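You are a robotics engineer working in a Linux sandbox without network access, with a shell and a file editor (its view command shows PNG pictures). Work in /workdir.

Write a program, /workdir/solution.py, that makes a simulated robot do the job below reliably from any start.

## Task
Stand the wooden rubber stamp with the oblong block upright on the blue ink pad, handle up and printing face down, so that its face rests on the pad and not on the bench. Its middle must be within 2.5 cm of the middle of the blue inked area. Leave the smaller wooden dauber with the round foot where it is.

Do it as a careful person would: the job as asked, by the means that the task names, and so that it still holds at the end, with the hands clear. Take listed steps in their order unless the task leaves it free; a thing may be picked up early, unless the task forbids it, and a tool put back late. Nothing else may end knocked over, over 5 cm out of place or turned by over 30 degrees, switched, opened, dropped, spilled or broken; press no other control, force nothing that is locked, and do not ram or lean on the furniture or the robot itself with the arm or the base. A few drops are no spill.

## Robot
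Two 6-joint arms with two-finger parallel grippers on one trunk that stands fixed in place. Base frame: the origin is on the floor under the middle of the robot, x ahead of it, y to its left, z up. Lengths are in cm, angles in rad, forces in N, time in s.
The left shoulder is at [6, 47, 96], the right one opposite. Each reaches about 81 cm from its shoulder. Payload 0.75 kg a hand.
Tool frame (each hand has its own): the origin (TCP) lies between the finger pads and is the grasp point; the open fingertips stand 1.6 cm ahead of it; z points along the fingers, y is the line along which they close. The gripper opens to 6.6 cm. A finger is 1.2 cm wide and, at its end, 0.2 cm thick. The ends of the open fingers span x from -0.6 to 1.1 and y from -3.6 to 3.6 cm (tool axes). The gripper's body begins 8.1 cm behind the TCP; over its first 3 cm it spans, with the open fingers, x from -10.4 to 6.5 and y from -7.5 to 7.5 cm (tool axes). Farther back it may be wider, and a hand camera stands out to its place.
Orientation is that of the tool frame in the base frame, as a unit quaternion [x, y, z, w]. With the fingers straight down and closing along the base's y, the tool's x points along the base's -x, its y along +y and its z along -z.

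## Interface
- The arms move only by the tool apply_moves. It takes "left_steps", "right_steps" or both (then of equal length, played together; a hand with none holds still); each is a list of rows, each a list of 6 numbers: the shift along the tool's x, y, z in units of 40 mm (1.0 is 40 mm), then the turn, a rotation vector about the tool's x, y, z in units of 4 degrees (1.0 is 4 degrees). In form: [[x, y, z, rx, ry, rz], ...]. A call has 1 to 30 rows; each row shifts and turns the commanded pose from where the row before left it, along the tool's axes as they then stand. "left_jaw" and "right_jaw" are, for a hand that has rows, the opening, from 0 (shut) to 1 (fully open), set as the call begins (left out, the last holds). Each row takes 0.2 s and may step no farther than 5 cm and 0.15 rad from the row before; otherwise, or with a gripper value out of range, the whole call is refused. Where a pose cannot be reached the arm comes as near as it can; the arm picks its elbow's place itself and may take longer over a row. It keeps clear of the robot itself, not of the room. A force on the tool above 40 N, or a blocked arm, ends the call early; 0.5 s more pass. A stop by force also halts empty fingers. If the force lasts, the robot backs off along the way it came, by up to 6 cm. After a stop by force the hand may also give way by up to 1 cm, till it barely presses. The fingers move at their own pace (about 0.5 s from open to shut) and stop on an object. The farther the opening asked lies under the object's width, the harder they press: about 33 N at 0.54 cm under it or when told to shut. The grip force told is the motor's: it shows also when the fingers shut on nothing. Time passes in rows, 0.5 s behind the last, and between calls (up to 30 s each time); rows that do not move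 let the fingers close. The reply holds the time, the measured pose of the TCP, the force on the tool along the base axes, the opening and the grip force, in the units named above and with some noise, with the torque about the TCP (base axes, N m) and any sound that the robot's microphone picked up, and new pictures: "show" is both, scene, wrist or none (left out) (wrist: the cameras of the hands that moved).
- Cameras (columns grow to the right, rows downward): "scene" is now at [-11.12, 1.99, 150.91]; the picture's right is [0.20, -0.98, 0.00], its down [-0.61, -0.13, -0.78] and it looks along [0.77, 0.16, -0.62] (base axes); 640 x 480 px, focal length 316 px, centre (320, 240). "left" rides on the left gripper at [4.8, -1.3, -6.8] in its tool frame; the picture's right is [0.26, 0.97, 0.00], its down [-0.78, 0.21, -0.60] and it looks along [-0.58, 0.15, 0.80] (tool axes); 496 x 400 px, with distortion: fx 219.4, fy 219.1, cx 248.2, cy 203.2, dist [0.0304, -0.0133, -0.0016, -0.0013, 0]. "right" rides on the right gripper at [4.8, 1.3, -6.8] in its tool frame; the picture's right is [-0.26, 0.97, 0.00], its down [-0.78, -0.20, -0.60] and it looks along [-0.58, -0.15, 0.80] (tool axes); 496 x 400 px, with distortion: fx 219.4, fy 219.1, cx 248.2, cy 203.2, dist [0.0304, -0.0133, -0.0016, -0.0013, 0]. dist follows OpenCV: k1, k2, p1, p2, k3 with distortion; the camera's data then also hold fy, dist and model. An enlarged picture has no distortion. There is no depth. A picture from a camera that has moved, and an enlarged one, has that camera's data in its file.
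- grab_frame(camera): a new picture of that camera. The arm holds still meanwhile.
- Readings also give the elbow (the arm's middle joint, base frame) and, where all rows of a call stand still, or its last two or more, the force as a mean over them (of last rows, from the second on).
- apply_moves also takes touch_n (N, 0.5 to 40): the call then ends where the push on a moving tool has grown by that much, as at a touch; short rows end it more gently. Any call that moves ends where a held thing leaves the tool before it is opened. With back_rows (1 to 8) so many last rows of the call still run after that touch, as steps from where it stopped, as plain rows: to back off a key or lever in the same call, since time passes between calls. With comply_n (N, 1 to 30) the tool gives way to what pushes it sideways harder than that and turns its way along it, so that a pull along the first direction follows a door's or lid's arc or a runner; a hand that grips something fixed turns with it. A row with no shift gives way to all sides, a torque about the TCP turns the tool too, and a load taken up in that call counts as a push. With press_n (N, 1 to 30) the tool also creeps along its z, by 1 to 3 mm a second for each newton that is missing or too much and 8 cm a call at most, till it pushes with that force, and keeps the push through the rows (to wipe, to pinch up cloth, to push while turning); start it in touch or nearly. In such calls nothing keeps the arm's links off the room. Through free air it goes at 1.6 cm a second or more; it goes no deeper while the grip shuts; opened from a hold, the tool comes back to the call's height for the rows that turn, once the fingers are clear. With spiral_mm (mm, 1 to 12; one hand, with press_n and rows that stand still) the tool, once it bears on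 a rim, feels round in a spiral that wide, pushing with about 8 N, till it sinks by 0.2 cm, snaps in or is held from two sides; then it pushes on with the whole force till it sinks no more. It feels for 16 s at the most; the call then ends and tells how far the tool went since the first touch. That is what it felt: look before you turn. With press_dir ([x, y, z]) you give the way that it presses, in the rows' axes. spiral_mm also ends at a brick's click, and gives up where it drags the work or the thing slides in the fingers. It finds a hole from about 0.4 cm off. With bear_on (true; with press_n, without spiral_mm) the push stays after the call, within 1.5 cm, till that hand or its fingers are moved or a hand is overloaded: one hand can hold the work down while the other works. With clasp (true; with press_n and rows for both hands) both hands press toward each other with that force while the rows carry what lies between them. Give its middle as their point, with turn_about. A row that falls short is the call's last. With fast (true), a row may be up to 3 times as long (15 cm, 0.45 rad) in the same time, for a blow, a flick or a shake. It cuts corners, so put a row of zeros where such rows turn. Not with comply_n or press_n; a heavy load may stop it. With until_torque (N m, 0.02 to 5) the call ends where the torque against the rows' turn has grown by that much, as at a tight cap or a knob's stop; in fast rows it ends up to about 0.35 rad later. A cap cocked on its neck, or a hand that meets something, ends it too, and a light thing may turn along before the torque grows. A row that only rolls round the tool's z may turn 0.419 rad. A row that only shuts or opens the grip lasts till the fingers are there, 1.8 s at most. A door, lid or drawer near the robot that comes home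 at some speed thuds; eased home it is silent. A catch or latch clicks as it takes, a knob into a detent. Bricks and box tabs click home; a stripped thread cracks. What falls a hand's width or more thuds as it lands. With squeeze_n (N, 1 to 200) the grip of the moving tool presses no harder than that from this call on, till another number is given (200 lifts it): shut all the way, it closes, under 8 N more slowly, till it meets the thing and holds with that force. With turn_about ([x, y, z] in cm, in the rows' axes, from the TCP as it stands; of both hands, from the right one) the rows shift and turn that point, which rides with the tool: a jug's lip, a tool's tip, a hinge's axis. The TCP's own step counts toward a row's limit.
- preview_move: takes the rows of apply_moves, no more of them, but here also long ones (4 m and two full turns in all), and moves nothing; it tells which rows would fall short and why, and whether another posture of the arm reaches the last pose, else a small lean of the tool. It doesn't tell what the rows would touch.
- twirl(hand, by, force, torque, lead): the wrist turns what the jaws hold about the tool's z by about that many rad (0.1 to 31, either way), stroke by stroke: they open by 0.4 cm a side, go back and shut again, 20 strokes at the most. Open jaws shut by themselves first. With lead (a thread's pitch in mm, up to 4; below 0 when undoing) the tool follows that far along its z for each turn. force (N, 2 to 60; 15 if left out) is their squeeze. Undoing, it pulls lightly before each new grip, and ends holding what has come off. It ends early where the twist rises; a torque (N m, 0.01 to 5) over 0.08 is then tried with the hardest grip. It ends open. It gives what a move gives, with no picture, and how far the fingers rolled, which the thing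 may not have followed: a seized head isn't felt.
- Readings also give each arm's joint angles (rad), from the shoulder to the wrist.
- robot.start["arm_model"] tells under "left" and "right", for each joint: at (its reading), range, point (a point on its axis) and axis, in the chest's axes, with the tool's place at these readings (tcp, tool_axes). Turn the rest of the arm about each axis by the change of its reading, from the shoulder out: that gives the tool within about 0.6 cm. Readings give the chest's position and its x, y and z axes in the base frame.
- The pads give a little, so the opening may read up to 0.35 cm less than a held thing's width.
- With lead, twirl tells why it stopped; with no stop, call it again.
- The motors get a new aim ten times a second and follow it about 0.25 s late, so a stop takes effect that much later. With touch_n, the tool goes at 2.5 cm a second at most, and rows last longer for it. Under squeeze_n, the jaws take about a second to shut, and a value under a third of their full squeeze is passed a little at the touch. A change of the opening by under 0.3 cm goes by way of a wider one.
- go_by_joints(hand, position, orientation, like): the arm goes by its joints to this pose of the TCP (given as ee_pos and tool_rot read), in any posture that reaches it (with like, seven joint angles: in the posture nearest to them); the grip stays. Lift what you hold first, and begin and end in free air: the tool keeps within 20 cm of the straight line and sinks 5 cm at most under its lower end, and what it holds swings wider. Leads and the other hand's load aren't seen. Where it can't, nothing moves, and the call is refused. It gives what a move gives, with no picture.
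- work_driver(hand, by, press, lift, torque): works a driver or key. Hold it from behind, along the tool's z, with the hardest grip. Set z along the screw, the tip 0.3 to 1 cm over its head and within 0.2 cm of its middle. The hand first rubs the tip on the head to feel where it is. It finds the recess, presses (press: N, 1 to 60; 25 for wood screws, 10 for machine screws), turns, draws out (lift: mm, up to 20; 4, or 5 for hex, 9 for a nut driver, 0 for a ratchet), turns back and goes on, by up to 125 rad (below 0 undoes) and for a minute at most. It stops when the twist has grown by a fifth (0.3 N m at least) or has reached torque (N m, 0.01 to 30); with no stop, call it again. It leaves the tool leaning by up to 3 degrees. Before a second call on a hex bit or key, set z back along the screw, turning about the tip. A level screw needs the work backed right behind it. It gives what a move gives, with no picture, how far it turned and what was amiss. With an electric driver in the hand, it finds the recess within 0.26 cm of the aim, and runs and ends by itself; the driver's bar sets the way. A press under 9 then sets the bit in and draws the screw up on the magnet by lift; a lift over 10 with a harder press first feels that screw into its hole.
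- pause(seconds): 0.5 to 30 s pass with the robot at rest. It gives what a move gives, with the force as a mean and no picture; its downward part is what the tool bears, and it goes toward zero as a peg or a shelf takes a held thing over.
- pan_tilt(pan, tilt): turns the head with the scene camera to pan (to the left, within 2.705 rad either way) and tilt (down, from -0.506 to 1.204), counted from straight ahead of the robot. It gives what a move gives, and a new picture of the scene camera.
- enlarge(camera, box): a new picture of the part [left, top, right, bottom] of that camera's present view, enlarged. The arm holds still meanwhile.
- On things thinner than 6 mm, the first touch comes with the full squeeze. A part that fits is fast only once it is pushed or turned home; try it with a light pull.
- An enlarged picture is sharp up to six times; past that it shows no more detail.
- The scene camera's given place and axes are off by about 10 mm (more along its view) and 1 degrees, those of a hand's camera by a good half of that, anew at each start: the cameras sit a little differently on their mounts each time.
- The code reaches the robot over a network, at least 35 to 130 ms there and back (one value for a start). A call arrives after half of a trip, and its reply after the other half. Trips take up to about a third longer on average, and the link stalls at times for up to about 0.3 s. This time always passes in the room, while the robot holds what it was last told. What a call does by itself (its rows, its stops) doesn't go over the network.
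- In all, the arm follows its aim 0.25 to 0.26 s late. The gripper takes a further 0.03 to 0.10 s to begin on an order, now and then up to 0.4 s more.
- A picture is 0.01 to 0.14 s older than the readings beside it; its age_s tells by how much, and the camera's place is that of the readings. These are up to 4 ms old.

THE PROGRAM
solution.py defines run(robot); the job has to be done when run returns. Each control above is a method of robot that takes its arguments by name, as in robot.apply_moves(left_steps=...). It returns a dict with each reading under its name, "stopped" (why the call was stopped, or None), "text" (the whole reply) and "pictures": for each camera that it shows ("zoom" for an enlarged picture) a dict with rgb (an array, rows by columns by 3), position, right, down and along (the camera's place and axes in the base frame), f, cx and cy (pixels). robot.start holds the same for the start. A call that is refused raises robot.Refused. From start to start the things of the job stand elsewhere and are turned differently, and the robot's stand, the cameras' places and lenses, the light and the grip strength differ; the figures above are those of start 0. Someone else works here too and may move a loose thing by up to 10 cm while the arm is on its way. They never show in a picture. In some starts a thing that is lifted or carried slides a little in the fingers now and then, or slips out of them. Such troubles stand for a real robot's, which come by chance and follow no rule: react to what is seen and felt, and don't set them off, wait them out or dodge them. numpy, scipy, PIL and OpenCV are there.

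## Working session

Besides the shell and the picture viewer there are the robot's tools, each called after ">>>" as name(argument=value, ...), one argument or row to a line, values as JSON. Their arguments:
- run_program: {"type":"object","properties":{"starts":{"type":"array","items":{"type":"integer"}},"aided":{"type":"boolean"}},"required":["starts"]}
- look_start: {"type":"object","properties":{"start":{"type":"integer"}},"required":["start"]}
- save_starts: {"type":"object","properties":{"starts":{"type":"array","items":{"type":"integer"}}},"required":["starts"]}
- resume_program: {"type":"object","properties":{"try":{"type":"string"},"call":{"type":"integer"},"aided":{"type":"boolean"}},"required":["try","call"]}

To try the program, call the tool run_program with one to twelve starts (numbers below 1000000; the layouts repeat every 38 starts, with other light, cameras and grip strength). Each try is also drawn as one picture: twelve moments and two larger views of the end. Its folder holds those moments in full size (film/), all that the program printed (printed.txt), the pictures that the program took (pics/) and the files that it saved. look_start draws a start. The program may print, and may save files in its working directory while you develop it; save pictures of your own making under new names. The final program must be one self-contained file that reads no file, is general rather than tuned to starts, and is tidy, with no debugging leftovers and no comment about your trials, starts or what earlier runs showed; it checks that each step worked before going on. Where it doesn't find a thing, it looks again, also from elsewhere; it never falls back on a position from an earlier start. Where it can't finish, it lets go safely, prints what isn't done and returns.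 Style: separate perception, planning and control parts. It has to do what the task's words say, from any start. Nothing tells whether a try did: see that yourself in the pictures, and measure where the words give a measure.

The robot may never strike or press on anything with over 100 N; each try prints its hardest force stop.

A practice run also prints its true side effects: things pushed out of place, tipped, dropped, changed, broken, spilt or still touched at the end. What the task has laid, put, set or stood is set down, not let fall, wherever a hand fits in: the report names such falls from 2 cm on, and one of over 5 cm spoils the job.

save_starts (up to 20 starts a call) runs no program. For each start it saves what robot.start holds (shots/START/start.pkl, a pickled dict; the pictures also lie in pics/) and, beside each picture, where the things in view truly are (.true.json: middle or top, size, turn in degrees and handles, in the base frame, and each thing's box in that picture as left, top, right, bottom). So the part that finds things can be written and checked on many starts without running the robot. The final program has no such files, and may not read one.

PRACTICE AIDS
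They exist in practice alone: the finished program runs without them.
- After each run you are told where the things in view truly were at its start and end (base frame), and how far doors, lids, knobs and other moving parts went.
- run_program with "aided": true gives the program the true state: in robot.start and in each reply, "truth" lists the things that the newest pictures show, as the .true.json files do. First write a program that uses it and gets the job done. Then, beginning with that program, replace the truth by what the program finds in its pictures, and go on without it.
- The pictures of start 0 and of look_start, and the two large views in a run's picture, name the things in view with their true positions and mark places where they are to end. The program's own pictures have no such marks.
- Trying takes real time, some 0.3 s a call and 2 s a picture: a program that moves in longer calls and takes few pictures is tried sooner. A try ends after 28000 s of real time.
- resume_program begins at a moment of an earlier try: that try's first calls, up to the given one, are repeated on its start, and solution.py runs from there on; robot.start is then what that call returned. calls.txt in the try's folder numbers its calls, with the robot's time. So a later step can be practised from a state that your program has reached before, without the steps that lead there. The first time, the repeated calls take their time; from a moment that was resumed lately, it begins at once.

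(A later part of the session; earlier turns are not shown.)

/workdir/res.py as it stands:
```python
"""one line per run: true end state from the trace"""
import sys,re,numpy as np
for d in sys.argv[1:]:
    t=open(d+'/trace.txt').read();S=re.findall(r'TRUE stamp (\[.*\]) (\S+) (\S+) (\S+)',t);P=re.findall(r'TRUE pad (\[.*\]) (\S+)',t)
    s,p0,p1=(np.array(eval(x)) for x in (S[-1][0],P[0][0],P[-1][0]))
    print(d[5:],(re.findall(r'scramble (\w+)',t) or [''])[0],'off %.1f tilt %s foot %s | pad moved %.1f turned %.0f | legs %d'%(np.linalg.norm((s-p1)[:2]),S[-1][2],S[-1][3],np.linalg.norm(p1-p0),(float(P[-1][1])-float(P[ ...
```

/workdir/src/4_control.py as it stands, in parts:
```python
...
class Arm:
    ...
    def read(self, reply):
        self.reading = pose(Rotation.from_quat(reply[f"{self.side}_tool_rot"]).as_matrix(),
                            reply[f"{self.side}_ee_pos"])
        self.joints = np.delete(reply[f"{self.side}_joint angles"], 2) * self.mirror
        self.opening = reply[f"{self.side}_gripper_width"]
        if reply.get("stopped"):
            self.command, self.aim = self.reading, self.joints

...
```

>>> run_program(
  starts=[213,214,215,216,217,218,219,220,221,222,223,224],
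  aided=true,
)

```text
start 213: the program ran to its end; ended at 91 s after 60 calls; force stops 0; side effects: none; picture: runs/026_start213/film.png
truly, at the start (base frame, cm): rubber stamp middle [55.6, -5.9, 86.6], turned 0.0 degrees; ink pad top [52.1, 9.4, 86.4], turned -115.0 degrees; ink pad middle [55.4, 7.8, 85.8], turned -115.0 degrees; surface plate middle [56.6, -26.0, 86.5], turned -90.0 degrees
truly, at the end (base frame, cm): rubber stamp middle [52.2, 9.9, 90.3], turned -130.0 degrees; ink pad top [52.1, 9.4, 86.4], turned -116.0 degrees; surface plate middle [56.6, -26.0, 86.5], turned -90.0 degrees
Done: the stamp stands on the pad, 0.7 cm from the middle of the ink.

start 214: the program ran to its end; ended at 159 s after 105 calls; force stops 0; side effects: none; picture: runs/026_start214/film.png
truly, at the start (base frame, cm): rubber stamp middle [62.0, 3.1, 86.6], turned 0.0 degrees; ink pad top [70.6, 16.4, 86.4], turned 96.0 degrees
truly, at the end (base frame, cm): rubber stamp middle [70.6, 16.7, 90.3], turned -98.0 degrees; ink pad top [70.6, 16.4, 86.4], turned 96.0 degrees
truly, parts that move: pulse button slides from 0 (shut) to 4 (open) mm: -0 at the start, -0 to -0 on the way, -0 at the end; demagnetizer switch turns from 0 (shut) to 60 (open) degrees: 0 at the start, 0 to 0 on the way, 0 at the end; press ram slides from 0 (shut) to 45 (open) mm: -0 at the start, -0 to -0 on the way, -0 at the end
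Starting over: the stamp is not where it was.
Done: the stamp stands on the pad, 0.5 cm from the middle of the ink.

start 215: the program ran to its end; ended at 182 s after 126 calls; force stops 0; side effects: none; picture: runs/026_start215/film.png
truly, at the start (base frame, cm): rubber stamp middle [56.2, -7.6, 87.2], turned 58.0 degrees; ink pad top [55.2, -0.6, 86.4], turned 166.0 degrees; ink pad middle [54.4, -4.1, 85.8], turned 166.0 degrees; surface plate middle [58.9, -26.0, 86.5], turned -90.0 degrees
truly, at the end (base frame, cm): rubber stamp middle [54.6, 0.1, 90.3], turned -178.0 degrees; ink pad top [54.7, -0.2, 86.4], turned 166.0 degrees; surface plate middle [58.9, -26.0, 86.5], turned -90.0 degrees
Starting over: the hand does not get to the stamp.
Starting over: the hand does not get to the stamp.
Done: the stamp stands on the pad, 0.4 cm from the middle of the ink.

start 216: the program ran to its end; ended at 200 s after 137 calls; force stops 6, the hardest at 40 N; side effects: none; picture: runs/026_start216/film.png
truly, at the start (base frame, cm): rubber stamp middle [57.4, -0.9, 87.4], turned 12.0 degrees; ink pad top [53.0, 2.6, 86.4], turned -26.0 degrees; ink pad middle [54.6, 5.9, 85.8], turned -26.0 degrees; surface plate middle [58.5, -21.0, 86.5], turned -90.0 degrees
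truly, at the end (base frame, cm): rubber stamp middle [52.9, 2.6, 90.3], turned -36.0 degrees; ink pad top [53.2, 2.9, 86.4], turned -26.0 degrees; surface plate middle [58.5, -21.0, 86.5], turned -90.0 degrees
Starting over: stopped in row 25 (left hand): the held thing left the tool; the commanded pose is now the measured one.
Starting over: the stamp slipped out of the fingers.
Done: the stamp stands on the pad, 0.3 cm from the middle of the ink.

start 217: the program ran to its end; ended at 129 s after 83 calls; force stops 0; side effects: none; picture: runs/026_start217/film.png
truly, at the start (base frame, cm): rubber stamp middle [61.6, -4.9, 86.6], turned -4.0 degrees; ink pad top [63.2, 7.4, 86.4], turned 105.0 degrees
truly, at the end (base frame, cm): rubber stamp middle [63.0, 7.4, 90.3], turned -97.0 degrees; ink pad top [63.2, 7.4, 86.4], turned 105.0 degrees
Starting over: stopped in row 1 (left hand): the held thing left the tool; the commanded pose is now the measured one.
Done: the stamp stands on the pad, 0.0 cm from the middle of the ink.

start 218: the program ran to its end; ended at 152 s after 113 calls; force stops 0; side effects: none; picture: runs/026_start218/film.png
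truly, at the start (base frame, cm): rubber stamp middle [62.1, -4.7, 86.9], turned 7.0 degrees; ink pad top [57.6, 3.8, 86.4], turned -174.0 degrees; ink pad middle [58.0, 0.2, 85.8], turned -174.0 degrees
truly, at the end (base frame, cm): rubber stamp middle [56.6, 3.3, 90.3], turned -8.0 degrees; ink pad top [57.6, 3.6, 86.4], turned -174.0 degrees; surface plate middle [63.0, -26.7, 86.5], turned -90.0 degrees
truly, parts that move: vice jaw slides from 0 (shut) to 80 (open) mm: -0 at the start, -0 to -0 on the way, -0 at the end; vice screw bar turns from 0 (shut) to 200 (open) degrees: -0 at the start, -0 to -0 on the way, -0 at the end
Done: the stamp stands on the pad, 0.7 cm from the middle of the ink.

start 219: the program ran to its end; ended at 176 s after 111 calls; force stops 0; side effects: none; picture: runs/026_start219/film.png
truly, at the start (base frame, cm): rubber stamp middle [59.3, -6.0, 86.6], turned 0.0 degrees; ink pad top [53.4, 4.3, 86.4], turned 4.0 degrees; ink pad middle [53.1, 7.9, 85.8], turned 4.0 degrees
truly, at the end (base frame, cm): rubber stamp middle [52.7, 3.5, 90.3], turned -10.0 degrees; ink pad top [53.4, 4.3, 86.4], turned 5.0 degrees; surface plate middle [60.3, -26.0, 86.5], turned -90.0 degrees
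truly, parts that move: vice jaw slides from 0 (shut) to 80 (open) mm: -0 at the start, -0 to -0 on the way, -0 at the end; vice screw bar turns from 0 (shut) to 200 (open) degrees: -0 at the start, -0 to -0 on the way, -0 at the end
Done: the stamp stands on the pad, 0.9 cm from the middle of the ink.

start 220: the program ran to its end; ended at 89 s after 63 calls; force stops 0; side effects: none; picture: runs/026_start220/film.png
truly, at the start (base frame, cm): rubber stamp middle [57.2, -6.0, 86.6], turned 0.0 degrees; ink pad top [58.9, 14.3, 86.4], turned 145.0 degrees; surface plate middle [58.2, -26.0, 86.5], turned -90.0 degrees; ink pad middle [56.8, 11.3, 85.8], turned 145.0 degrees
truly, at the end (base frame, cm): rubber stamp middle [58.8, 14.2, 90.3], turned -53.0 degrees; ink pad top [58.9, 14.3, 86.4], turned 145.0 degrees; surface plate middle [58.2, -26.0, 86.5], turned -90.0 degrees
truly, parts that move: pulse button slides from 0 (shut) to 4 (open) mm: -0 at the start, -0 to -0 on the way, -0 at the end
Done: the stamp stands on the pad, 0.1 cm from the middle of the ink.

start 221: the program ran to its end; ended at 88 s after 70 calls; force stops 0; side effects: none; picture: runs/026_start221/film.png
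truly, at the start (base frame, cm): rubber stamp middle [62.0, -3.8, 86.6], turned 0.0 degrees; ink pad top [68.7, 14.1, 86.4], turned 156.0 degrees
truly, at the end (base frame, cm): rubber stamp middle [68.6, 13.8, 90.3], turned -51.0 degrees; ink pad top [68.7, 14.1, 86.4], turned 156.0 degrees; surface plate middle [63.0, -23.8, 86.5], turned -90.0 degrees
truly, parts that move: pulse button slides from 0 (shut) to 4 (open) mm: -0 at the start, -0 to -0 on the way, -0 at the end; press ram slides from 0 (shut) to 45 (open) mm: -0 at the start, -0 to -0 on the way, -0 at the end
Done: the stamp stands on the pad, 0.2 cm from the middle of the ink.

start 222: the program ran to its end; ended at 95 s after 65 calls; force stops 0; side effects: none; picture: runs/026_start222/film.png
truly, at the start (base frame, cm): rubber stamp middle [59.1, -2.1, 86.6], turned -15.0 degrees; ink pad top [56.4, 6.3, 86.4], turned 8.0 degrees; ink pad middle [55.9, 9.8, 85.8], turned 8.0 degrees; surface plate middle [59.9, -16.0, 86.5], turned -90.0 degrees
truly, at the end (base frame, cm): rubber stamp middle [56.3, 6.6, 90.3], turned -154.0 degrees; ink pad top [56.4, 6.3, 86.4], turned 8.0 degrees
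Done: the stamp stands on the pad, 0.5 cm from the middle of the ink.

start 223: the program ran to its end; ended at 87 s after 62 calls; force stops 0; side effects: none; picture: runs/026_start223/film.png
truly, at the start (base frame, cm): rubber stamp middle [55.5, 12.3, 87.1], turned 29.0 degrees; ink pad top [61.6, 17.2, 86.4], turned 127.0 degrees; surface plate middle [58.6, -6.0, 86.5], turned -90.0 degrees; ink pad middle [58.7, 15.0, 85.8], turned 127.0 degrees
truly, at the end (base frame, cm): rubber stamp middle [61.1, 18.2, 90.3], turned -64.0 degrees; ink pad top [61.3, 17.8, 86.4], turned 127.0 degrees
Done: the stamp stands on the pad, 0.4 cm from the middle of the ink.

start 224: the program ran to its end; ended at 86 s after 55 calls; force stops 0; side effects: none; picture: runs/026_start224/film.png
truly, at the start (base frame, cm): rubber stamp middle [56.2, 11.2, 87.4], turned -5.0 degrees; ink pad top [59.4, 16.5, 86.4], turned 30.0 degrees; surface plate middle [57.8, -6.0, 86.5], turned -90.0 degrees; ink pad middle [57.6, 19.6, 85.8], turned 30.0 degrees
truly, at the end (base frame, cm): rubber stamp middle [58.8, 16.8, 90.3], turned -143.0 degrees; ink pad top [58.7, 16.2, 86.4], turned 27.0 degrees
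Done: the stamp stands on the pad, 0.9 cm from the middle of the ink.
```

>>> run_program(
  starts=[225,226,227,228,229,230,231,232,233,234,235,236],
  aided=true,
)

```text
start 225: the program ran to its end; ended at 195 s after 126 calls; force stops 0; side effects: none; picture: runs/027_start225/film.png
truly, at the start (base frame, cm): rubber stamp middle [57.9, -6.0, 86.6], turned 0.0 degrees; ink pad top [60.6, 18.1, 86.4], turned -155.0 degrees; ink pad middle [62.1, 14.8, 85.8], turned -155.0 degrees; surface plate middle [58.9, -26.0, 86.5], turned -90.0 degrees
truly, at the end (base frame, cm): rubber stamp middle [60.0, 18.6, 90.3], turned -155.0 degrees; ink pad top [60.6, 18.1, 86.4], turned -155.0 degrees; surface plate middle [58.9, -26.0, 86.5], turned -90.0 degrees
truly, parts that move: pulse button slides from 0 (shut) to 4 (open) mm: -0 at the start, -0 to -0 on the way, -0 at the end; demagnetizer switch turns from 0 (shut) to 60 (open) degrees: 0 at the start, 0 to 0 on the way, 0 at the end
Starting over: the stamp is not where it was.
Starting over: the stamp is not where it was.
Done: the stamp stands on the pad, 0.7 cm from the middle of the ink.

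start 226: the program ran to its end; ended at 86 s after 55 calls; force stops 0; side effects: none; picture: runs/027_start226/film.png
truly, at the start (base frame, cm): rubber stamp middle [62.0, 7.3, 86.6], turned 0.0 degrees; ink pad top [60.3, 18.3, 86.4], turned 81.0 degrees; ink pad middle [56.7, 18.9, 85.8], turned 81.0 degrees
truly, at the end (base frame, cm): rubber stamp middle [60.2, 18.9, 90.3], turned -92.0 degrees; ink pad top [60.3, 18.3, 86.4], turned 81.0 degrees; ink pad middle [56.7, 18.9, 85.8], turned 81.0 degrees
Done: the stamp stands on the pad, 0.8 cm from the middle of the ink.

start 227: the program ran to its end; ended at 148 s after 101 calls; force stops 0; side effects: none; picture: runs/027_start227/film.png
truly, at the start (base frame, cm): rubber stamp middle [67.0, -3.3, 86.6], turned 0.0 degrees; ink pad top [66.2, 18.3, 86.4], turned 153.0 degrees
truly, at the end (base frame, cm): rubber stamp middle [66.4, 18.6, 90.3], turned -56.0 degrees; ink pad top [66.2, 18.3, 86.4], turned 153.0 degrees
truly, parts that move: pulse button slides from 0 (shut) to 4 (open) mm: -0 at the start, -0 to -0 on the way, -0 at the end; demagnetizer switch turns from 0 (shut) to 60 (open) degrees: 0 at the start, 0 to 0 on the way, 0 at the end
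Done: the stamp stands on the pad, 0.5 cm from the middle of the ink.

start 228: the program ran to its end; ended at 89 s after 64 calls; force stops 0; side effects: none; picture: runs/027_start228/film.png
truly, at the start (base frame, cm): rubber stamp middle [62.0, 10.8, 86.6], turned 0.0 degrees; ink pad top [56.4, 34.5, 86.4], turned -143.0 degrees; ink pad middle [58.6, 31.6, 85.8], turned -143.0 degrees
truly, at the end (base frame, cm): rubber stamp middle [56.7, 35.0, 90.3], turned -145.0 degrees; ink pad top [56.4, 34.5, 86.4], turned -143.0 degrees; ink pad middle [58.6, 31.6, 85.8], turned -143.0 degrees
truly, parts that move: pulse button slides from 0 (shut) to 4 (open) mm: -0 at the start, -0 to -0 on the way, -0 at the end
Done: the stamp stands on the pad, 1.1 cm from the middle of the ink.

start 229: the program ran to its end; ended at 98 s after 63 calls; force stops 0; side effects: none; picture: runs/027_start229/film.png
truly, at the start (base frame, cm): rubber stamp middle [58.6, -2.4, 88.0], turned 63.0 degrees; ink pad top [59.0, -3.5, 86.4], turned 95.0 degrees; ink pad middle [55.4, -3.8, 85.8], turned 95.0 degrees; surface plate middle [63.0, -22.2, 86.5], turned -90.0 degrees
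truly, at the end (base frame, cm): rubber stamp middle [59.1, -3.8, 90.3], turned -65.0 degrees; ink pad top [59.0, -3.5, 86.4], turned 95.0 degrees; surface plate middle [63.0, -22.2, 86.5], turned -90.0 degrees
Done: the stamp stands on the pad, 0.5 cm from the middle of the ink.

start 230: the program ran to its end; ended at 511 s after 288 calls; force stops 0; side effects: none; picture: runs/027_start230/film.png
truly, at the start (base frame, cm): rubber stamp middle [54.3, 11.6, 87.1], turned -8.0 degrees; ink pad top [62.4, 12.0, 86.4], turned 66.0 degrees; surface plate middle [56.4, -6.0, 86.5], turned -90.0 degrees; ink pad middle [59.1, 13.5, 85.8], turned 66.0 degrees
truly, at the end (base frame, cm): rubber stamp middle [56.7, 2.3, 88.7], turned -2.0 degrees; ink pad top [62.0, 10.7, 86.4], turned 67.0 degrees
Starting over: stopped in row 8 (left hand): the held thing left the tool; the commanded pose is now the measured one.
Starting over: the stamp slipped out of the fingers.
Starting over: the stamp is not where it was.
Starting over: stopped in row 5 (left hand): the held thing left the tool; the commanded pose is now the measured one.
Starting over: the stamp is not where it was.
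Starting over: the hand does not get to the stamp.
Starting over: the stamp is not where it was.
Starting over: the stamp is not where it was.
Starting over: the stamp is not where it was.
Starting over: the stamp is not where it was.
Starting over: the stamp is not where it was.
Starting over: the stamp is not where it was.
Starting over: the stamp is not where it was.
Starting over: the stamp is not where it was.
Not done: the stamp could not be stood on the middle of the ink pad.

start 231: the program ran to its end; ended at 91 s after 63 calls; force stops 0; side effects: none; picture: runs/027_start231/film.png
truly, at the start (base frame, cm): rubber stamp middle [61.2, 6.1, 86.6], turned 18.0 degrees; ink pad top [68.4, 17.5, 86.4], turned 174.0 degrees
truly, at the end (base frame, cm): rubber stamp middle [68.1, 17.8, 90.3], turned -155.0 degrees; ink pad top [68.5, 17.4, 86.4], turned 176.0 degrees
Done: the stamp stands on the pad, 0.6 cm from the middle of the ink.

start 232: the program ran to its end; ended at 184 s after 114 calls; force stops 0; side effects: none; picture: runs/027_start232/film.png
truly, at the start (base frame, cm): rubber stamp middle [62.0, -7.2, 86.6], turned 0.0 degrees; ink pad top [58.3, 15.6, 86.4], turned -147.0 degrees; ink pad middle [60.3, 12.6, 85.8], turned -147.0 degrees
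truly, at the end (base frame, cm): rubber stamp middle [58.2, 15.5, 90.3], turned 44.0 degrees; ink pad top [58.3, 15.6, 86.4], turned -147.0 degrees; surface plate middle [63.0, -27.2, 86.5], turned -90.0 degrees
truly, parts that move: pulse button slides from 0 (shut) to 4 (open) mm: -0 at the start, -0 to -0 on the way, -0 at the end; demagnetizer switch turns from 0 (shut) to 60 (open) degrees: 0 at the start, 0 to 0 on the way, 0 at the end
Starting over: the stamp is not where it was.
Done: the stamp stands on the pad, 0.0 cm from the middle of the ink.

start 233: the program ran to its end; ended at 113 s after 71 calls; force stops 0; side effects: none; picture: runs/027_start233/film.png
truly, at the start (base frame, cm): rubber stamp middle [57.9, 3.6, 87.5], turned 0.0 degrees; ink pad top [59.5, 10.8, 86.4], turned 90.0 degrees; surface plate middle [59.0, -16.0, 86.5], turned -90.0 degrees; ink pad middle [55.9, 10.8, 85.8], turned 90.0 degrees
truly, at the end (base frame, cm): rubber stamp middle [59.7, 10.9, 90.3], turned -95.0 degrees; ink pad top [59.5, 10.8, 86.4], turned 90.0 degrees
Starting over: the stamp is not where it was.
Done: the stamp stands on the pad, 0.4 cm from the middle of the ink.

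start 234: the program ran to its end; ended at 91 s after 62 calls; force stops 0; side effects: none; picture: runs/027_start234/film.png
truly, at the start (base frame, cm): rubber stamp middle [57.0, 14.0, 86.6], turned 0.0 degrees; ink pad top [63.4, 26.2, 86.4], turned 9.0 degrees; surface plate middle [58.0, -6.0, 86.5], turned -90.0 degrees
truly, at the end (base frame, cm): rubber stamp middle [63.3, 26.5, 90.3], turned -161.0 degrees; ink pad top [63.4, 26.2, 86.4], turned 9.0 degrees; ink pad middle [62.8, 29.8, 85.8], turned 9.0 degrees
Done: the stamp stands on the pad, 0.6 cm from the middle of the ink.

start 235: the program ran to its end; ended at 82 s after 57 calls; force stops 0; side effects: none; picture: runs/027_start235/film.png
truly, at the start (base frame, cm): rubber stamp middle [59.8, 10.5, 86.6], turned -39.0 degrees; ink pad top [59.9, 21.4, 86.4], turned 129.0 degrees; ink pad middle [57.1, 19.2, 85.8], turned 129.0 degrees; surface plate middle [59.4, -6.0, 86.5], turned -90.0 degrees
truly, at the end (base frame, cm): rubber stamp middle [58.8, 22.1, 90.3], turned -50.0 degrees; ink pad top [59.9, 21.4, 86.4], turned 129.0 degrees; ink pad middle [57.1, 19.2, 85.8], turned 129.0 degrees
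Done: the stamp stands on the pad, 1.2 cm from the middle of the ink.

start 236: the program ran to its end; ended at 154 s after 101 calls; force stops 0; side effects: none; picture: runs/027_start236/film.png
truly, at the start (base frame, cm): rubber stamp middle [62.0, -6.0, 86.6], turned 0.0 degrees; ink pad top [61.2, 15.4, 86.4], turned -179.0 degrees; ink pad middle [61.3, 11.8, 85.8], turned -179.0 degrees
truly, at the end (base frame, cm): rubber stamp middle [60.7, 15.4, 90.3], turned -163.0 degrees; ink pad top [61.2, 15.4, 86.4], turned -179.0 degrees; surface plate middle [63.0, -26.0, 86.5], turned -90.0 degrees
Done: the stamp stands on the pad, 0.2 cm from the middle of the ink.
```

```bash
cd /workdir; python res.py runs/026_* runs/027_*
```

```text
026_start213  off 0.5 tilt 0 foot 86.4 | pad moved 0.0 turned -1 | legs 1 []
026_start214  off 0.3 tilt 0 foot 86.4 | pad moved 0.0 turned 0 | legs 2 ['the stamp is not where it ']
026_start215  off 0.3 tilt 0 foot 86.4 | pad moved 0.6 turned 0 | legs 1 ['the hand does not get to t', 'the hand does not get to t']
026_start216  off 0.4 tilt 0 foot 86.4 | pad moved 0.4 turned 0 | legs 3 ['stopped in row 25 (left ha', 'the stamp slipped out of t']
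026_start217  off 0.2 tilt 0 foot 86.4 | pad moved 0.0 turned 0 | legs 2 ['stopped in row 1 (left han']
026_start218  off 1.0 tilt 0 foot 86.4 | pad moved 0.2 turned 0 | legs 2 []
026_start219  off 1.1 tilt 0 foot 86.4 | pad moved 0.0 turned 1 | legs 2 []
026_start220  off 0.1 tilt 0 foot 86.4 | pad moved 0.0 turned 0 | legs 1 []
026_start221  off 0.3 tilt 0 foot 86.4 | pad moved 0.0 turned 0 | legs 1 []
026_start222  off 0.3 tilt 0 foot 86.4 | pad moved 0.0 turned 0 | legs 1 []
026_start223  off 0.4 tilt 0 foot 86.4 | pad moved 0.7 turned 0 | legs 1 []
026_start224  off 0.6 tilt 0 foot 86.4 | pad moved 0.8 turned -3 | legs 1 []
027_start225  off 0.8 tilt 0 foot 86.4 | pad moved 0.0 turned 0 | legs 2 ['the stamp is not where it ', 'the stamp is not where it ']
027_start226  off 0.6 tilt 0 foot 86.4 | pad moved 0.0 turned 0 | legs 1 []
027_start227  off 0.4 tilt 0 foot 86.4 | pad moved 0.0 turned 0 | legs 2 []
027_start228  off 0.6 tilt 0 foot 86.4 | pad moved 0.0 turned 0 | legs 1 []
027_start229  off 0.3 tilt 0 foot 86.4 | pad moved 0.0 turned 0 | legs 1 []
027_start230  off 9.9 tilt 43 foot 84.8 | pad moved 1.4 turned 1 | legs 3 ['stopped in row 8 (left han', 'the stamp slipped out of t', 'the stamp is not where it ', 'stopped in row 5 (left han', 'the stamp is not where it ', 'the hand does not get to t', 'the stamp is not where it ', 'the stamp is not where it ', 'the stamp is not where it ', 'the stamp is not where it ', 'the stamp is not where it ', 'the stamp is not where it ', 'the stamp is not where it ', 'the stamp is not where it ']
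027_start231  off 0.6 tilt 0 foot 86.4 | pad moved 0.1 turned 2 | legs 1 []
027_start232  off 0.1 tilt 0 foot 86.4 | pad moved 0.0 turned 0 | legs 2 ['the stamp is not where it ']
027_start233  off 0.2 tilt 0 foot 86.4 | pad moved 0.0 turned 0 | legs 1 ['the stamp is not where it ']
027_start234  off 0.3 tilt 0 foot 86.4 | pad moved 0.0 turned 0 | legs 1 []
027_start235  off 1.3 tilt 0 foot 86.4 | pad moved 0.0 turned 0 | legs 1 []
027_start236  off 0.5 tilt 0 foot 86.4 | pad moved 0.0 turned 0 | legs 2 []
```

```bash
cd /workdir && grep -vE '^      #|err |slack|planner' runs/027_start230/trace.txt | cut -c1-170 | head -150
```

```text
      TRUE stamp [54.3, 11.6, 87.1] -8.0 94 84.5
      TRUE pad [62.4, 12.0, 86.4] 66.0
  mount [-0.49 -0.13  0.66]
  mount [-0.67 -0.54  0.44]
  pad match 0.979 [62.77 13.24 85.56] yaw 65
  STAMP match 0.873 mid [54.77 12.81 86.37] yaw -9 tilt 92 roll 16
  LEG left knob cost 0.1 (grasp 0.1) open 5.2 [55.16 15.32 86.77] az-99 dip42 roll-0 -> PAD [62.3  13.4  91.98] az-19 dip46 roll180 [0.6s]
  -- hover
    track#19 stamp match 0.939 at [-2.4   1.85 10.7 ] jump [-2.72  1.19  0.07] twist [-4.2  -5.58 -2.28]
  LEG left knob cost 0.1 (grasp 0.1) open 5.2 [55.16 15.29 86.78] az-99 dip46 roll0 -> PAD [62.29 13.4  91.95] az-19 dip42 roll180 [0.7s]
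  -- approach
    track#22 stamp match 0.959 at [ 1.75 -0.36  4.55] jump [ 0.13 -0.08 -0.45] twist [-0.76 -1.91 -0.74]
    track#24 stamp match 0.966 at [0.68 0.02 1.96] jump [-0.09  0.06  0.04] twist [-0.31 -0.63 -0.86]
    track#26 stamp match 0.957 at [0.38 0.03 0.62] jump [-0.04  0.03 -0.08] twist [-0.21 -0.19 -0.48]
  -- take
      TRUE stamp [54.3, 11.5, 87.1] -8.0 95 84.5
      TRUE stamp [54.5, 11.3, 88.6] -8.0 95 85.9
      TRUE stamp [54.6, 11.2, 90.6] -8.0 95 87.7
  -- carry
    held#30 match 0.982 pinch [0.28 0.06 0.66] twist [-0.1   0.01 -0.27]
    placement PAD cost 0.0 [62.15 13.51 91.99] az-18 dip42 roll-180; stamp mid [62.77 13.24 89.46] yaw -125 tilt 0 roll 0
      TRUE stamp [59.1, 6.7, 98.1] -88.0 114 93.6
      TRUE pad [62.5, 12.0, 86.4] 66.0
      TRUE stamp [59.1, 6.7, 98.0] -88.0 114 93.5
    held#32 match 0.748 pinch [0.83 0.01 2.13] twist [ -2.61  87.47 -38.15]
    track#32 pad match 0.984 at [-4.95 -5.82 11.94] jump [-1.44  0.62 -0.2 ] twist [-2.4  -2.04  2.18]
    placement PAD cost 2.0 [62.11 13.83 93.87] az-37 dip46 roll-6; stamp mid [62.77 13.24 89.46] yaw 75 tilt 0 roll 0
      TRUE stamp [54.6, 9.0, 94.5] -2.0 32 90.2
      TRUE stamp [53.2, 7.4, 94.1] 19.0 21 89.2
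    held#35 match 0.940 pinch [0.59 0.03 2.26] twist [47.69 24.03 30.32]
    track#35 pad match 0.979 at [ 3.67  9.68 11.49] jump [-1.    0.77 -0.6 ] twist [ 0.39 -0.94 -0.19]
    placement PAD cost 2.8 [60.94 12.99 93.19] az7 dip23 roll-2; stamp mid [62.77 13.24 89.46] yaw 60 tilt 0 roll -0
      TRUE stamp [54.9, -1.9, 89.6] 18.0 89 87.9
PRINT Starting over: stopped in row 8 (left hand): the held thing left the tool; the commanded pose is now the measured one.
  -- break_off
  -- let_go
  pad match 0.978 [62.79 13.22 85.56] yaw 65
  STAMP match 0.920 mid [58.39 -0.7  85.78] yaw -163 tilt 89 roll -0
  LEG left knob cost 5.5 (grasp 0.7) open 5.2 [55.32 -2.53 89.85] az-63 dip50 roll-0 -> relay [59.44 40.14 86.56] az-95 dip50 roll-0 [1.1s]
  -- hover
    track#48 stamp match 0.928 at [ 1.07  0.59 12.63] jump [-0.28  0.75  0.67] twist [-2.67 -1.52 -1.38]
  LEG left knob cost 5.4 (grasp 0.5) open 5.2 [55.35 -2.52 89.85] az-68 dip50 roll0 -> relay [59.47 40.13 86.56] az-100 dip50 roll0 [1.1s]
  -- approach
    track#51 stamp match 0.955 at [1.18 0.26 5.18] jump [-0.22  0.12 -0.05] twist [-0.88  0.84 -0.43]
    track#53 stamp match 0.925 at [ 0.64 -0.1   2.32] jump [-0.09  0.04  0.05] twist [-0.63  0.52 -0.11]
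    track#55 stamp match 0.728 at [ 0.43 -0.12  0.72] jump [ 0.15 -0.02 -0.22] twist [1.21 0.83 0.14]
  -- take
      TRUE stamp [55.0, -1.8, 89.6] 19.0 89 87.9
      TRUE stamp [55.0, -2.0, 90.4] 19.0 89 88.7
      TRUE stamp [55.2, -2.2, 92.5] 20.0 87 90.6
  -- carry
    held#59 match 0.912 pinch [ 0.16 -0.2   1.12] twist [ 0.05 -0.   -0.23]
    placement relay cost 4.3 [59.7  40.33 86.78] az-100 dip50 roll0; stamp mid [60.   42.   85.79] yaw -195 tilt 89 roll 0
      TRUE stamp [55.9, 3.2, 89.2] 1.0 42 84.9
      TRUE stamp [56.0, 3.4, 88.9] 6.0 40 84.8
PRINT Starting over: the stamp slipped out of the fingers.
  -- break_off
  -- let_go
      TRUE stamp [56.4, 2.8, 88.5] 11.0 49 84.8
  pad match 0.978 [62.78 13.22 85.57] yaw 65
  STAMP match 0.939 mid [56.77  4.02 87.71] yaw -169 tilt 51 roll 1
  LEG left block cost 4.3 (grasp 0.2) open 4.2 [49.99  6.02 89.54] az-20 dip32 roll-48 -> relay [59.17 43.03 86.32] az-30 dip42 roll-0 [1.7s]
  -- hover
    track#73 stamp match 0.904 at [ 1.79 -0.29 17.36] jump [2.54 3.87 4.33] twist [-1.66  3.62  2.1 ]
PRINT Starting over: the stamp is not where it was.
  -- break_off
  -- let_go
  pad match 0.978 [62.74 13.21 85.61] yaw 65
  STAMP match 0.939 mid [56.75  4.02 87.73] yaw -169 tilt 51 roll 1
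  LEG left knob cost 4.7 (grasp 0.1) open 5.2 [57.05  2.47 89.68] az-79 dip46 roll-0 -> relay [57.87 37.78 86.37] az-136 dip84 roll14 [1.2s]
  -- hover
    track#86 stamp match 0.954 at [ 0.6   0.   10.83] jump [-0.   -0.32 -0.33] twist [-0.47  0.46  0.46]
  LEG left knob cost 4.6 (grasp 0.1) open 5.2 [57.05  2.5  89.66] az-79 dip42 roll-0 -> relay [58.78 36.91 86.38] az-112 dip81 roll8 [1.2s]
  -- approach
    track#89 stamp match 0.964 at [1.47 0.22 4.74] jump [-0.04  0.31 -0.04] twist [-0.16 -0.04 -0.2 ]
    track#91 stamp match 0.971 at [0.84 0.21 1.78] jump [-0.08  0.09 -0.02] twist [-0.33 -0.74  0.17]
    track#93 stamp match 0.975 at [ 0.37 -0.17  0.61] jump [-0.    0.05  0.01] twist [-0.2  -0.72  0.11]
  -- take
      TRUE stamp [56.6, 2.9, 88.5] 13.0 49 84.8
      TRUE stamp [56.7, 2.9, 89.1] 13.0 49 85.3
      TRUE stamp [57.1, 2.5, 88.7] 9.0 45 84.8
PRINT Starting over: stopped in row 5 (left hand): the held thing left the tool; the commanded pose is now the measured one.
  -- break_off
  -- let_go
  pad match 0.978 [62.81 13.22 85.55] yaw 65
  STAMP match 0.943 mid [57.43  3.69 87.79] yaw -170 tilt 47 roll 1
  LEG left knob cost 3.9 (grasp 3.4) open 5.2 [54.07  1.85 93.  ] az-15 dip55 roll-0 -> PAD [62.57 13.34 91.99] az6 dip22 roll-46 [1.4s]
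  -- hover
    track#108 stamp match 0.929 at [ 1.31 -0.27 16.63] jump [ 0.94 -0.29  5.59] twist [1.37 3.05 3.4 ]
  LEG left block cost 4.3 (grasp 0.2) open 4.2 [50.91  5.78 89.51] az-68 dip47 roll-81 -> relay [59.4  42.9  86.36] az-30 dip80 roll0 [1.4s]
    track#110 stamp match 0.764 at [-2.97 -5.02  6.14] jump [-0.46  0.91 -4.36] twist [ 22.05 -19.09   0.77]
PRINT Starting over: the stamp is not where it was.
  -- break_off
  -- let_go
  pad match 0.977 [62.84 13.22 85.52] yaw 65
  STAMP match 0.942 mid [57.46  3.69 87.76] yaw -170 tilt 48 roll 1
  LEG left block cost 5.5 (grasp 0.2) open 4.2 [50.72  5.71 89.46] az-26 dip33 roll-53 -> relay [59.19 43.02 86.28] az-30 dip46 roll-0 [1.4s]
  -- hover
    track#122 stamp match 0.912 at [-0.61 -2.73 12.25] jump [ 0.17  1.52 -0.7 ] twist [-0.99  1.55 -0.42]
  LEG left knob cost 4.7 (grasp 3.0) open 5.2 [54.14  1.83 92.98] az-20 dip60 roll-0 -> PAD [62.62 13.36 91.97] az0 dip24 roll-44 [1.4s]
    track#125 stamp match 0.940 at [-1.61 -0.94 10.63] jump [-1.8  -0.86 -0.19] twist [-0.19 -0.97  0.46]
  LEG left block cost 5.4 (grasp 0.2) open 4.2 [50.69  5.7  89.45] az-23 dip31 roll-51 -> relay [61.3  42.9  86.26] az-60 dip42 roll-0 [1.4s]
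    track#128 stamp match 0.908 at [-1.29 -3.59 11.7 ] jump [ 0.39  1.97 -0.53] twist [-1.28  1.5  -0.59]
  -- approach
    track#131 stamp match 0.938 at [-0.67 -4.14  6.51] jump [-0.14 -0.23 -0.05] twist [ 1.28  0.68 -1.4 ]
    track#133 stamp match 0.921 at [-0.99 -4.8   3.47] jump [-0.13 -0.07 -0.07] twist [ 1.9  -0.71 -0.43]
    track#135 stamp match 0.899 at [-1.11 -4.59  2.66] jump [-0.06  0.01 -0.18] twist [ 1.32 -0.44 -0.7 ]
    track#137 stamp match 0.892 at [-1.09 -4.62  2.64] jump [-0.06 -0.03 -0.1 ] twist [ 0.82 -1.03 -0.46]
    track#139 stamp match 0.889 at [-1.11 -4.59  2.63] jump [-0.08  0.01 -0.09] twist [ 1.   -0.63 -0.58]
    track#141 stamp match 0.897 at [-1.16 -4.62  2.6 ] jump [-0.09 -0.03 -0.12] twist [ 1.41 -0.76 -0.65]
PRINT Starting over: the hand does not get to the stamp.
  -- break_off
  -- let_go
      TRUE stamp [57.1, 2.5, 88.7] 9.0 46 84.8
      TRUE stamp [57.7, 2.2, 88.8] 13.0 57 84.8
      TRUE stamp [57.8, 2.7, 88.6] 21.0 49 84.8
  pad match 0.980 [62.69 13.2  85.65] yaw 65
  STAMP match 0.936 mid [58.05  3.97 87.77] yaw -159 tilt 51 roll -1
  LEG left block cost 4.8 (grasp 0.2) open 4.2 [55.66  7.29 89.67] az-82 dip51 roll80 -> relay [58.41 35.39 86.46] az15 dip80 roll0 [1.3s]
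  -- hover
    track#155 stamp match 0.912 at [-1.41  7.95  9.25] jump [ 0.98  1.57 -1.05] twist [-0.94 -0.73  1.4 ]
  LEG left block cost 5.7 (grasp 0.3) open 4.2 [55.66  7.29 89.67] az-82 dip50 roll75 -> relay [58.41 38.39 86.46] az15 dip80 roll0 [1.3s]
  -- approach
    track#158 stamp match 0.930 at [-3.14  4.7   5.32] jump [-0.45  0.17  0.01] twist [-1.32  1.28 -0.  ]
      TRUE pad [62.4, 11.8, 86.4] 66.0
    track#160 stamp match 0.913 at [-2.57  5.43  4.05] jump [ 0.09 -0.02 -0.04] twist [-0.15  1.76 -0.24]
      TRUE pad [62.3, 11.8, 86.4] 66.0
    track#162 stamp match 0.915 at [-2.38  4.43  5.15] jump [-0.03  0.05 -0.01] twist [-0.56 -0.01 -0.15]
      TRUE stamp [57.7, 2.6, 88.6] 19.0 47 84.8
      TRUE pad [62.6, 11.5, 86.4] 67.0
    track#164 stamp match 0.927 at [-3.04  4.11  3.12] jump [-0.17  0.1  -0.04] twist [-1.4  -0.41  2.11]
      TRUE stamp [57.7, 2.6, 88.6] 18.0 47 84.8
      TRUE pad [62.6, 11.4, 86.4] 67.0
    track#166 stamp match 0.917 at [-3.03  4.14  3.05] jump [-0.21 -0.03 -0.11] twist [-1.6  -0.86  2.36]
      TRUE stamp [57.5, 2.4, 88.7] 18.0 45 84.8
      TRUE pad [62.5, 11.2, 86.5] 67.0
    track#168 stamp match 0.897 at [-3.05  4.13  2.96] jump [-0.34 -0.02 -0.19] twist [-2.46 -0.61  2.37]
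      TRUE stamp [57.3, 2.3, 88.7] 14.0 44 84.8
      TRUE pad [62.5, 10.9, 86.5] 67.0
    track#170 stamp match 0.883 at [-3.27  4.    2.75] jump [-0.41 -0.04 -0.26] twist [-2.57 -1.67  4.35]
      TRUE stamp [56.7, 2.3, 88.8] 0.0 44 84.8
      TRUE pad [62.6, 10.3, 86.7] 67.0
    track#172 stamp match 0.634 at [-3.14  4.01  1.51] jump [-0.37  0.44 -1.05] twist [-2.89 -1.64  1.68]
      TRUE stamp [56.7, 2.3, 88.7] -2.0 43 84.8
      TRUE pad [62.3, 10.5, 86.4] 67.0
    track#174 stamp match 0.590 at [-3.05  4.17  1.68] jump [-0.12 -0.11 -0.38] twist [-1.84 -1.93  2.17]
PRINT Starting over: the stamp is not where it was.
  -- break_off
  -- let_go
      TRUE pad [62.2, 10.5, 86.4] 67.0
```

View /workdir/runs/027_start230/film.png

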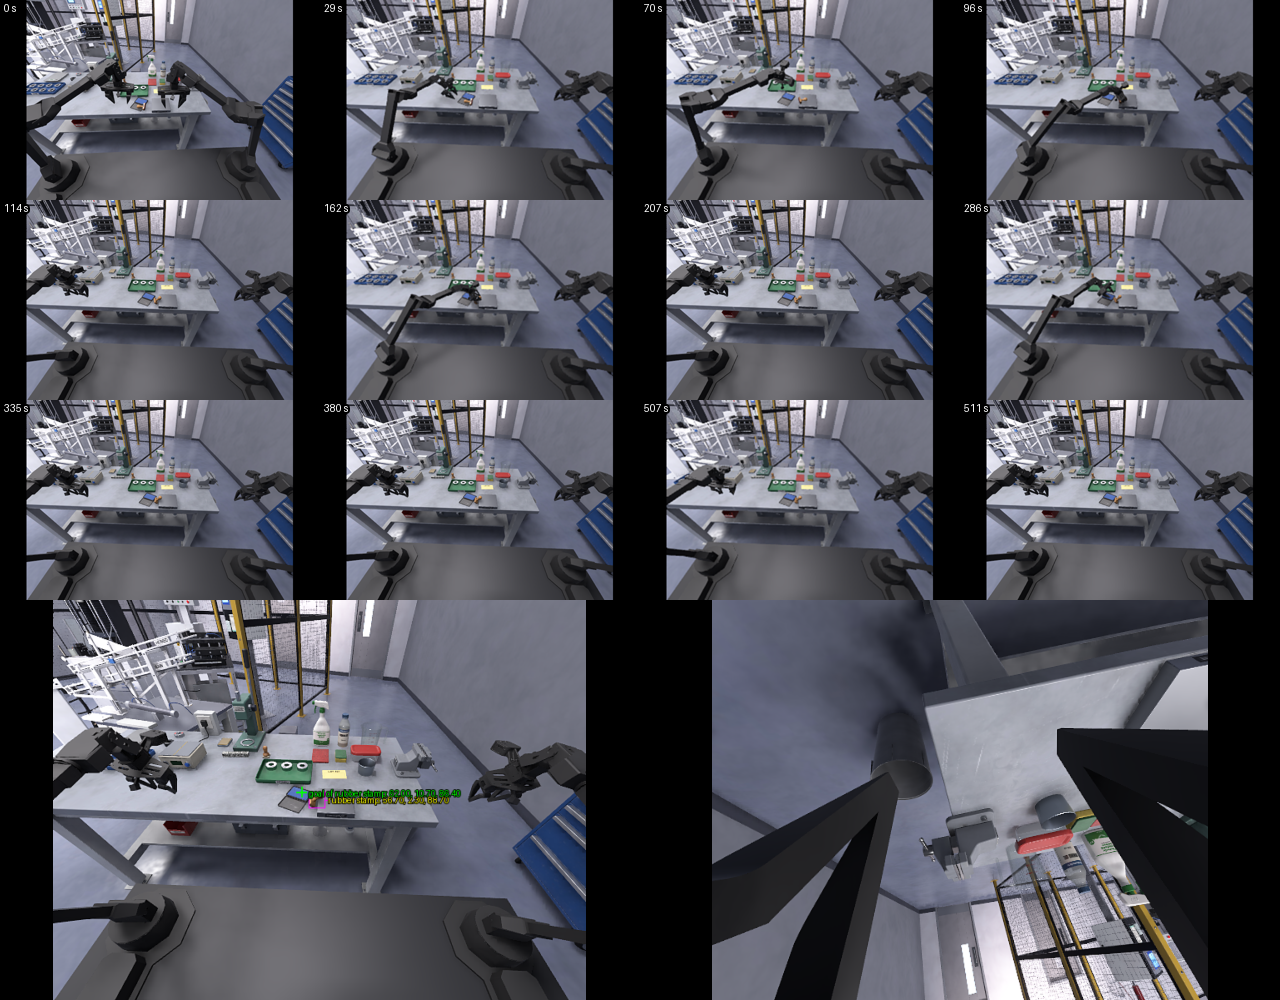

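```bash
cd /workdir && grep -n -A6 'def on_top' src/2_perception.py; cat > tmp/holds2.py <<'EOF'
import glob,re,sys,numpy as np
for d in sorted(glob.glob('runs/01[2-9]*/trace.txt')+glob.glob('runs/0[2-9]*/trace.txt')):
    t=open(d).read()
    for leg in t.split('-- take')[1:]:
        leg=re.split(r'-- let_go',leg)[0]
        H=re.findall(r'held#\d+ match (\S+) pinch \[(.*?)\] twist \[(.*?)\]',leg)
        end=(re.findall(r'Starting over: (.*)',leg) or ['ok'])[0]
        if 'TEST' in end: continue
        dep=[float(h[1].split()[2]) for h in H];tw=[np.linalg.norm([float(x) for x in h[2].split()]) for h in H]
        W=re.findall(r' w(\S+)/(\d+)',leg)
        if end!='ok' or max(dep,default=0)>1.45 or max(tw,default=0)>30:
            print(d[5:-10],'w',W[0],' '.join('%.1f(%.0f)'%x for x in zip(dep,tw)),'->',end[:60])
EOF
python tmp/holds2.py; cat runs/01[2-9]*/trace.txt runs/02*/trace.txt | grep -c -e '-- take'
```

```text
445:    def on_top(self, stamp, eye):
446-        """The stamp, slid up the line of sight if it would be inside another thing."""
447-        middle = placed(stamp, STAMP_MIDDLE)
448-        inside = self.at(self.heights, middle) > self.level + CLUTTER_HEIGHT - 0.1
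449-        return shifted(stamp, (eye - middle) / (eye - middle)[2] * CLUTTER_HEIGHT * inside)
450-
451-    def at(self, layer, points):
012_start13 w ('2.83', '32') 0.5(0) 0.5(0) 0.6(0) -> stopped in row 9 (right hand): the held thing left the tool;
012_start13 w ('3.08', '32') 0.9(31) 1.0(2) 1.0(0) -> ok
012_start17 w ('1.60', '26') 0.2(34) 0.2(0) -> ok
013_start21 w ('1.58', '33') 2.2(17) 2.2(0) 2.2(0) 2.3(0) 2.3(0) 2.3(0) 2.2(0) 2.2(0) 2.2(4) 2.2(0) 2.2(0) -> ok
013_start30 w ('2.91', '23') 0.4(7) 1.3(54) 1.3(7) 1.2(0) -> ok
013_start31 w ('3.06', '33') 1.2(15) 1.5(5) 1.4(0) 1.4(0) -> ok
014_start33 w ('2.88', '33') 0.7(0) 1.0(110) -0.5(13) -0.5(0) -> ok
014_start37 w ('1.59', '31') 1.7(0) 1.8(0) 1.7(0) 1.8(0) 1.7(0) -> ok
015_start36 w ('3.04', '22') 1.6(19) 1.6(0) 1.6(0) -> ok
016_start41 w ('2.93', '33') 1.3(4) 1.4(0) 1.5(5) 1.5(0) -> ok
016_start46 w ('2.71', '33') 0.4(0) 0.8(0) -> the pad is not where it was.
016_start46 w ('2.69', '33') 0.5(0) 0.5(0) -> the pad is not where it was.
016_start51 w ('2.75', '29') 0.3(0) 0.2(0) -> the pad is not where it was.
016_start57 w ('2.77', '33') 0.2(0) 0.2(0) -> the pad is not where it was.
016_start57 w ('2.77', '33') 0.2(0) 0.3(0) -> the pad is not where it was.
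016_start57 w ('2.75', '33') 0.2(0) 0.3(0) -> the pad is not where it was.
016_start57 w ('2.75', '33') 0.4(4) 0.4(0) -> the pad is not where it was.
016_start57 w ('2.77', '33') 0.5(0) 0.3(0) -> the pad is not where it was.
016_start57 w ('2.71', '33') 0.2(0) 0.2(0) -> the pad is not where it was.
016_start57 w ('2.77', '33') 0.3(0) 0.4(0) -> the pad is not where it was.
016_start57 w ('2.77', '33') 0.3(0) 0.3(0) -> the pad is not where it was.
016_start57 w ('2.75', '33') 0.3(0) 0.3(0) -> the pad is not where it was.
016_start57 w ('2.81', '33') 0.3(0) 0.3(0) -> the pad is not where it was.
016_start59 w ('1.60', '25') 1.6(10) 1.6(0) 1.5(0) 1.5(0) 1.5(0) -> ok
016_start67 w ('2.76', '22') 0.2(0) 0.1(0) -> the pad is not where it was.
017_start46 w ('2.86', '33') 1.2(33) 1.2(0) 1.2(0) -> ok
017_start51 w ('1.60', '29') 1.4(8) 1.6(2) 1.7(0) -> ok
017_start51 w ('2.85', '29') 1.0(0) 1.1(0) 1.3(0) 1.2(0) 1.1(0) 1.9(16) 0.9(13) 0.9(0) -> ok
017_start97 w ('2.73', '33') 0.5(0) 0.6(0) -> stopped in row 25 (right hand): the held thing left the tool
021_start145 w ('2.93', '33') 1.4(11) -> stopped in row 21 (left hand): the held thing left the tool;
021_start145 w ('3.00', '33') 1.7(5) 1.7(4) 1.8(0) -> ok
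021_start146 w ('3.08', '23') 1.1(39) 1.4(0) -> the hand does not see the pad where it was.
021_start146 w ('2.61', '23') 1.1(0) -> stopped in row 15 (left hand): the held thing left the tool;
021_start146 w ('2.69', '0') 0.8(0) 0.8(0) -> the stamp sits oddly in the fingers.
022_start145 w ('2.93', '33') 0.7(9) 1.6(98) 1.4(0) -> ok
022_start145 w ('2.76', '33') 0.1(0) -> stopped in row 20 (left hand): the held thing left the tool;
022_start146 w ('1.60', '23') 0.9(6) 0.9(0) -> the stamp slipped out of the fingers.
022_start146 w ('2.69', '23') 0.6(0) 0.3(87) 0.3(0) -> ok
024_start200 w ('1.59', '33') 1.7(9) 1.8(0) 1.8(0) 1.8(0) -> ok
025_start207 w ('2.86', '33') 0.6(0) 0.2(40) 0.2(4) -> ok
025_start208 w ('2.81', '29') 0.5(0) 0.3(0) 1.0(104) 0.9(0) 0.9(0) -> ok
026_start214 w ('2.79', '33') 0.6(50) 0.3(4) -> ok
026_start216 w ('2.85', '33') 0.7(4) -> stopped in row 25 (left hand): the held thing left the tool;
026_start216 w ('1.60', '33') 1.1(8) -> the stamp slipped out of the fingers.
026_start217 w ('3.04', '31') 1.5(11) -> stopped in row 1 (left hand): the held thing left the tool; 
026_start219 w ('2.81', '30') 0.9(0) 0.9(0) 2.5(15) 2.5(0) -> ok
027_start230 w ('2.92', '33') 0.7(0) 2.1(95) 2.3(61) -> stopped in row 8 (left hand): the held thing left the tool; 
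027_start230 w ('2.98', '33') 1.1(0) -> the stamp slipped out of the fingers.
027_start230 w ('2.92', '33')  -> stopped in row 5 (left hand): the held thing left the tool; 
027_start232 w ('2.81', '21') 0.3(5) 0.3(0) 0.3(0) 1.5(99) 1.4(0) 1.4(0) -> ok
228
```

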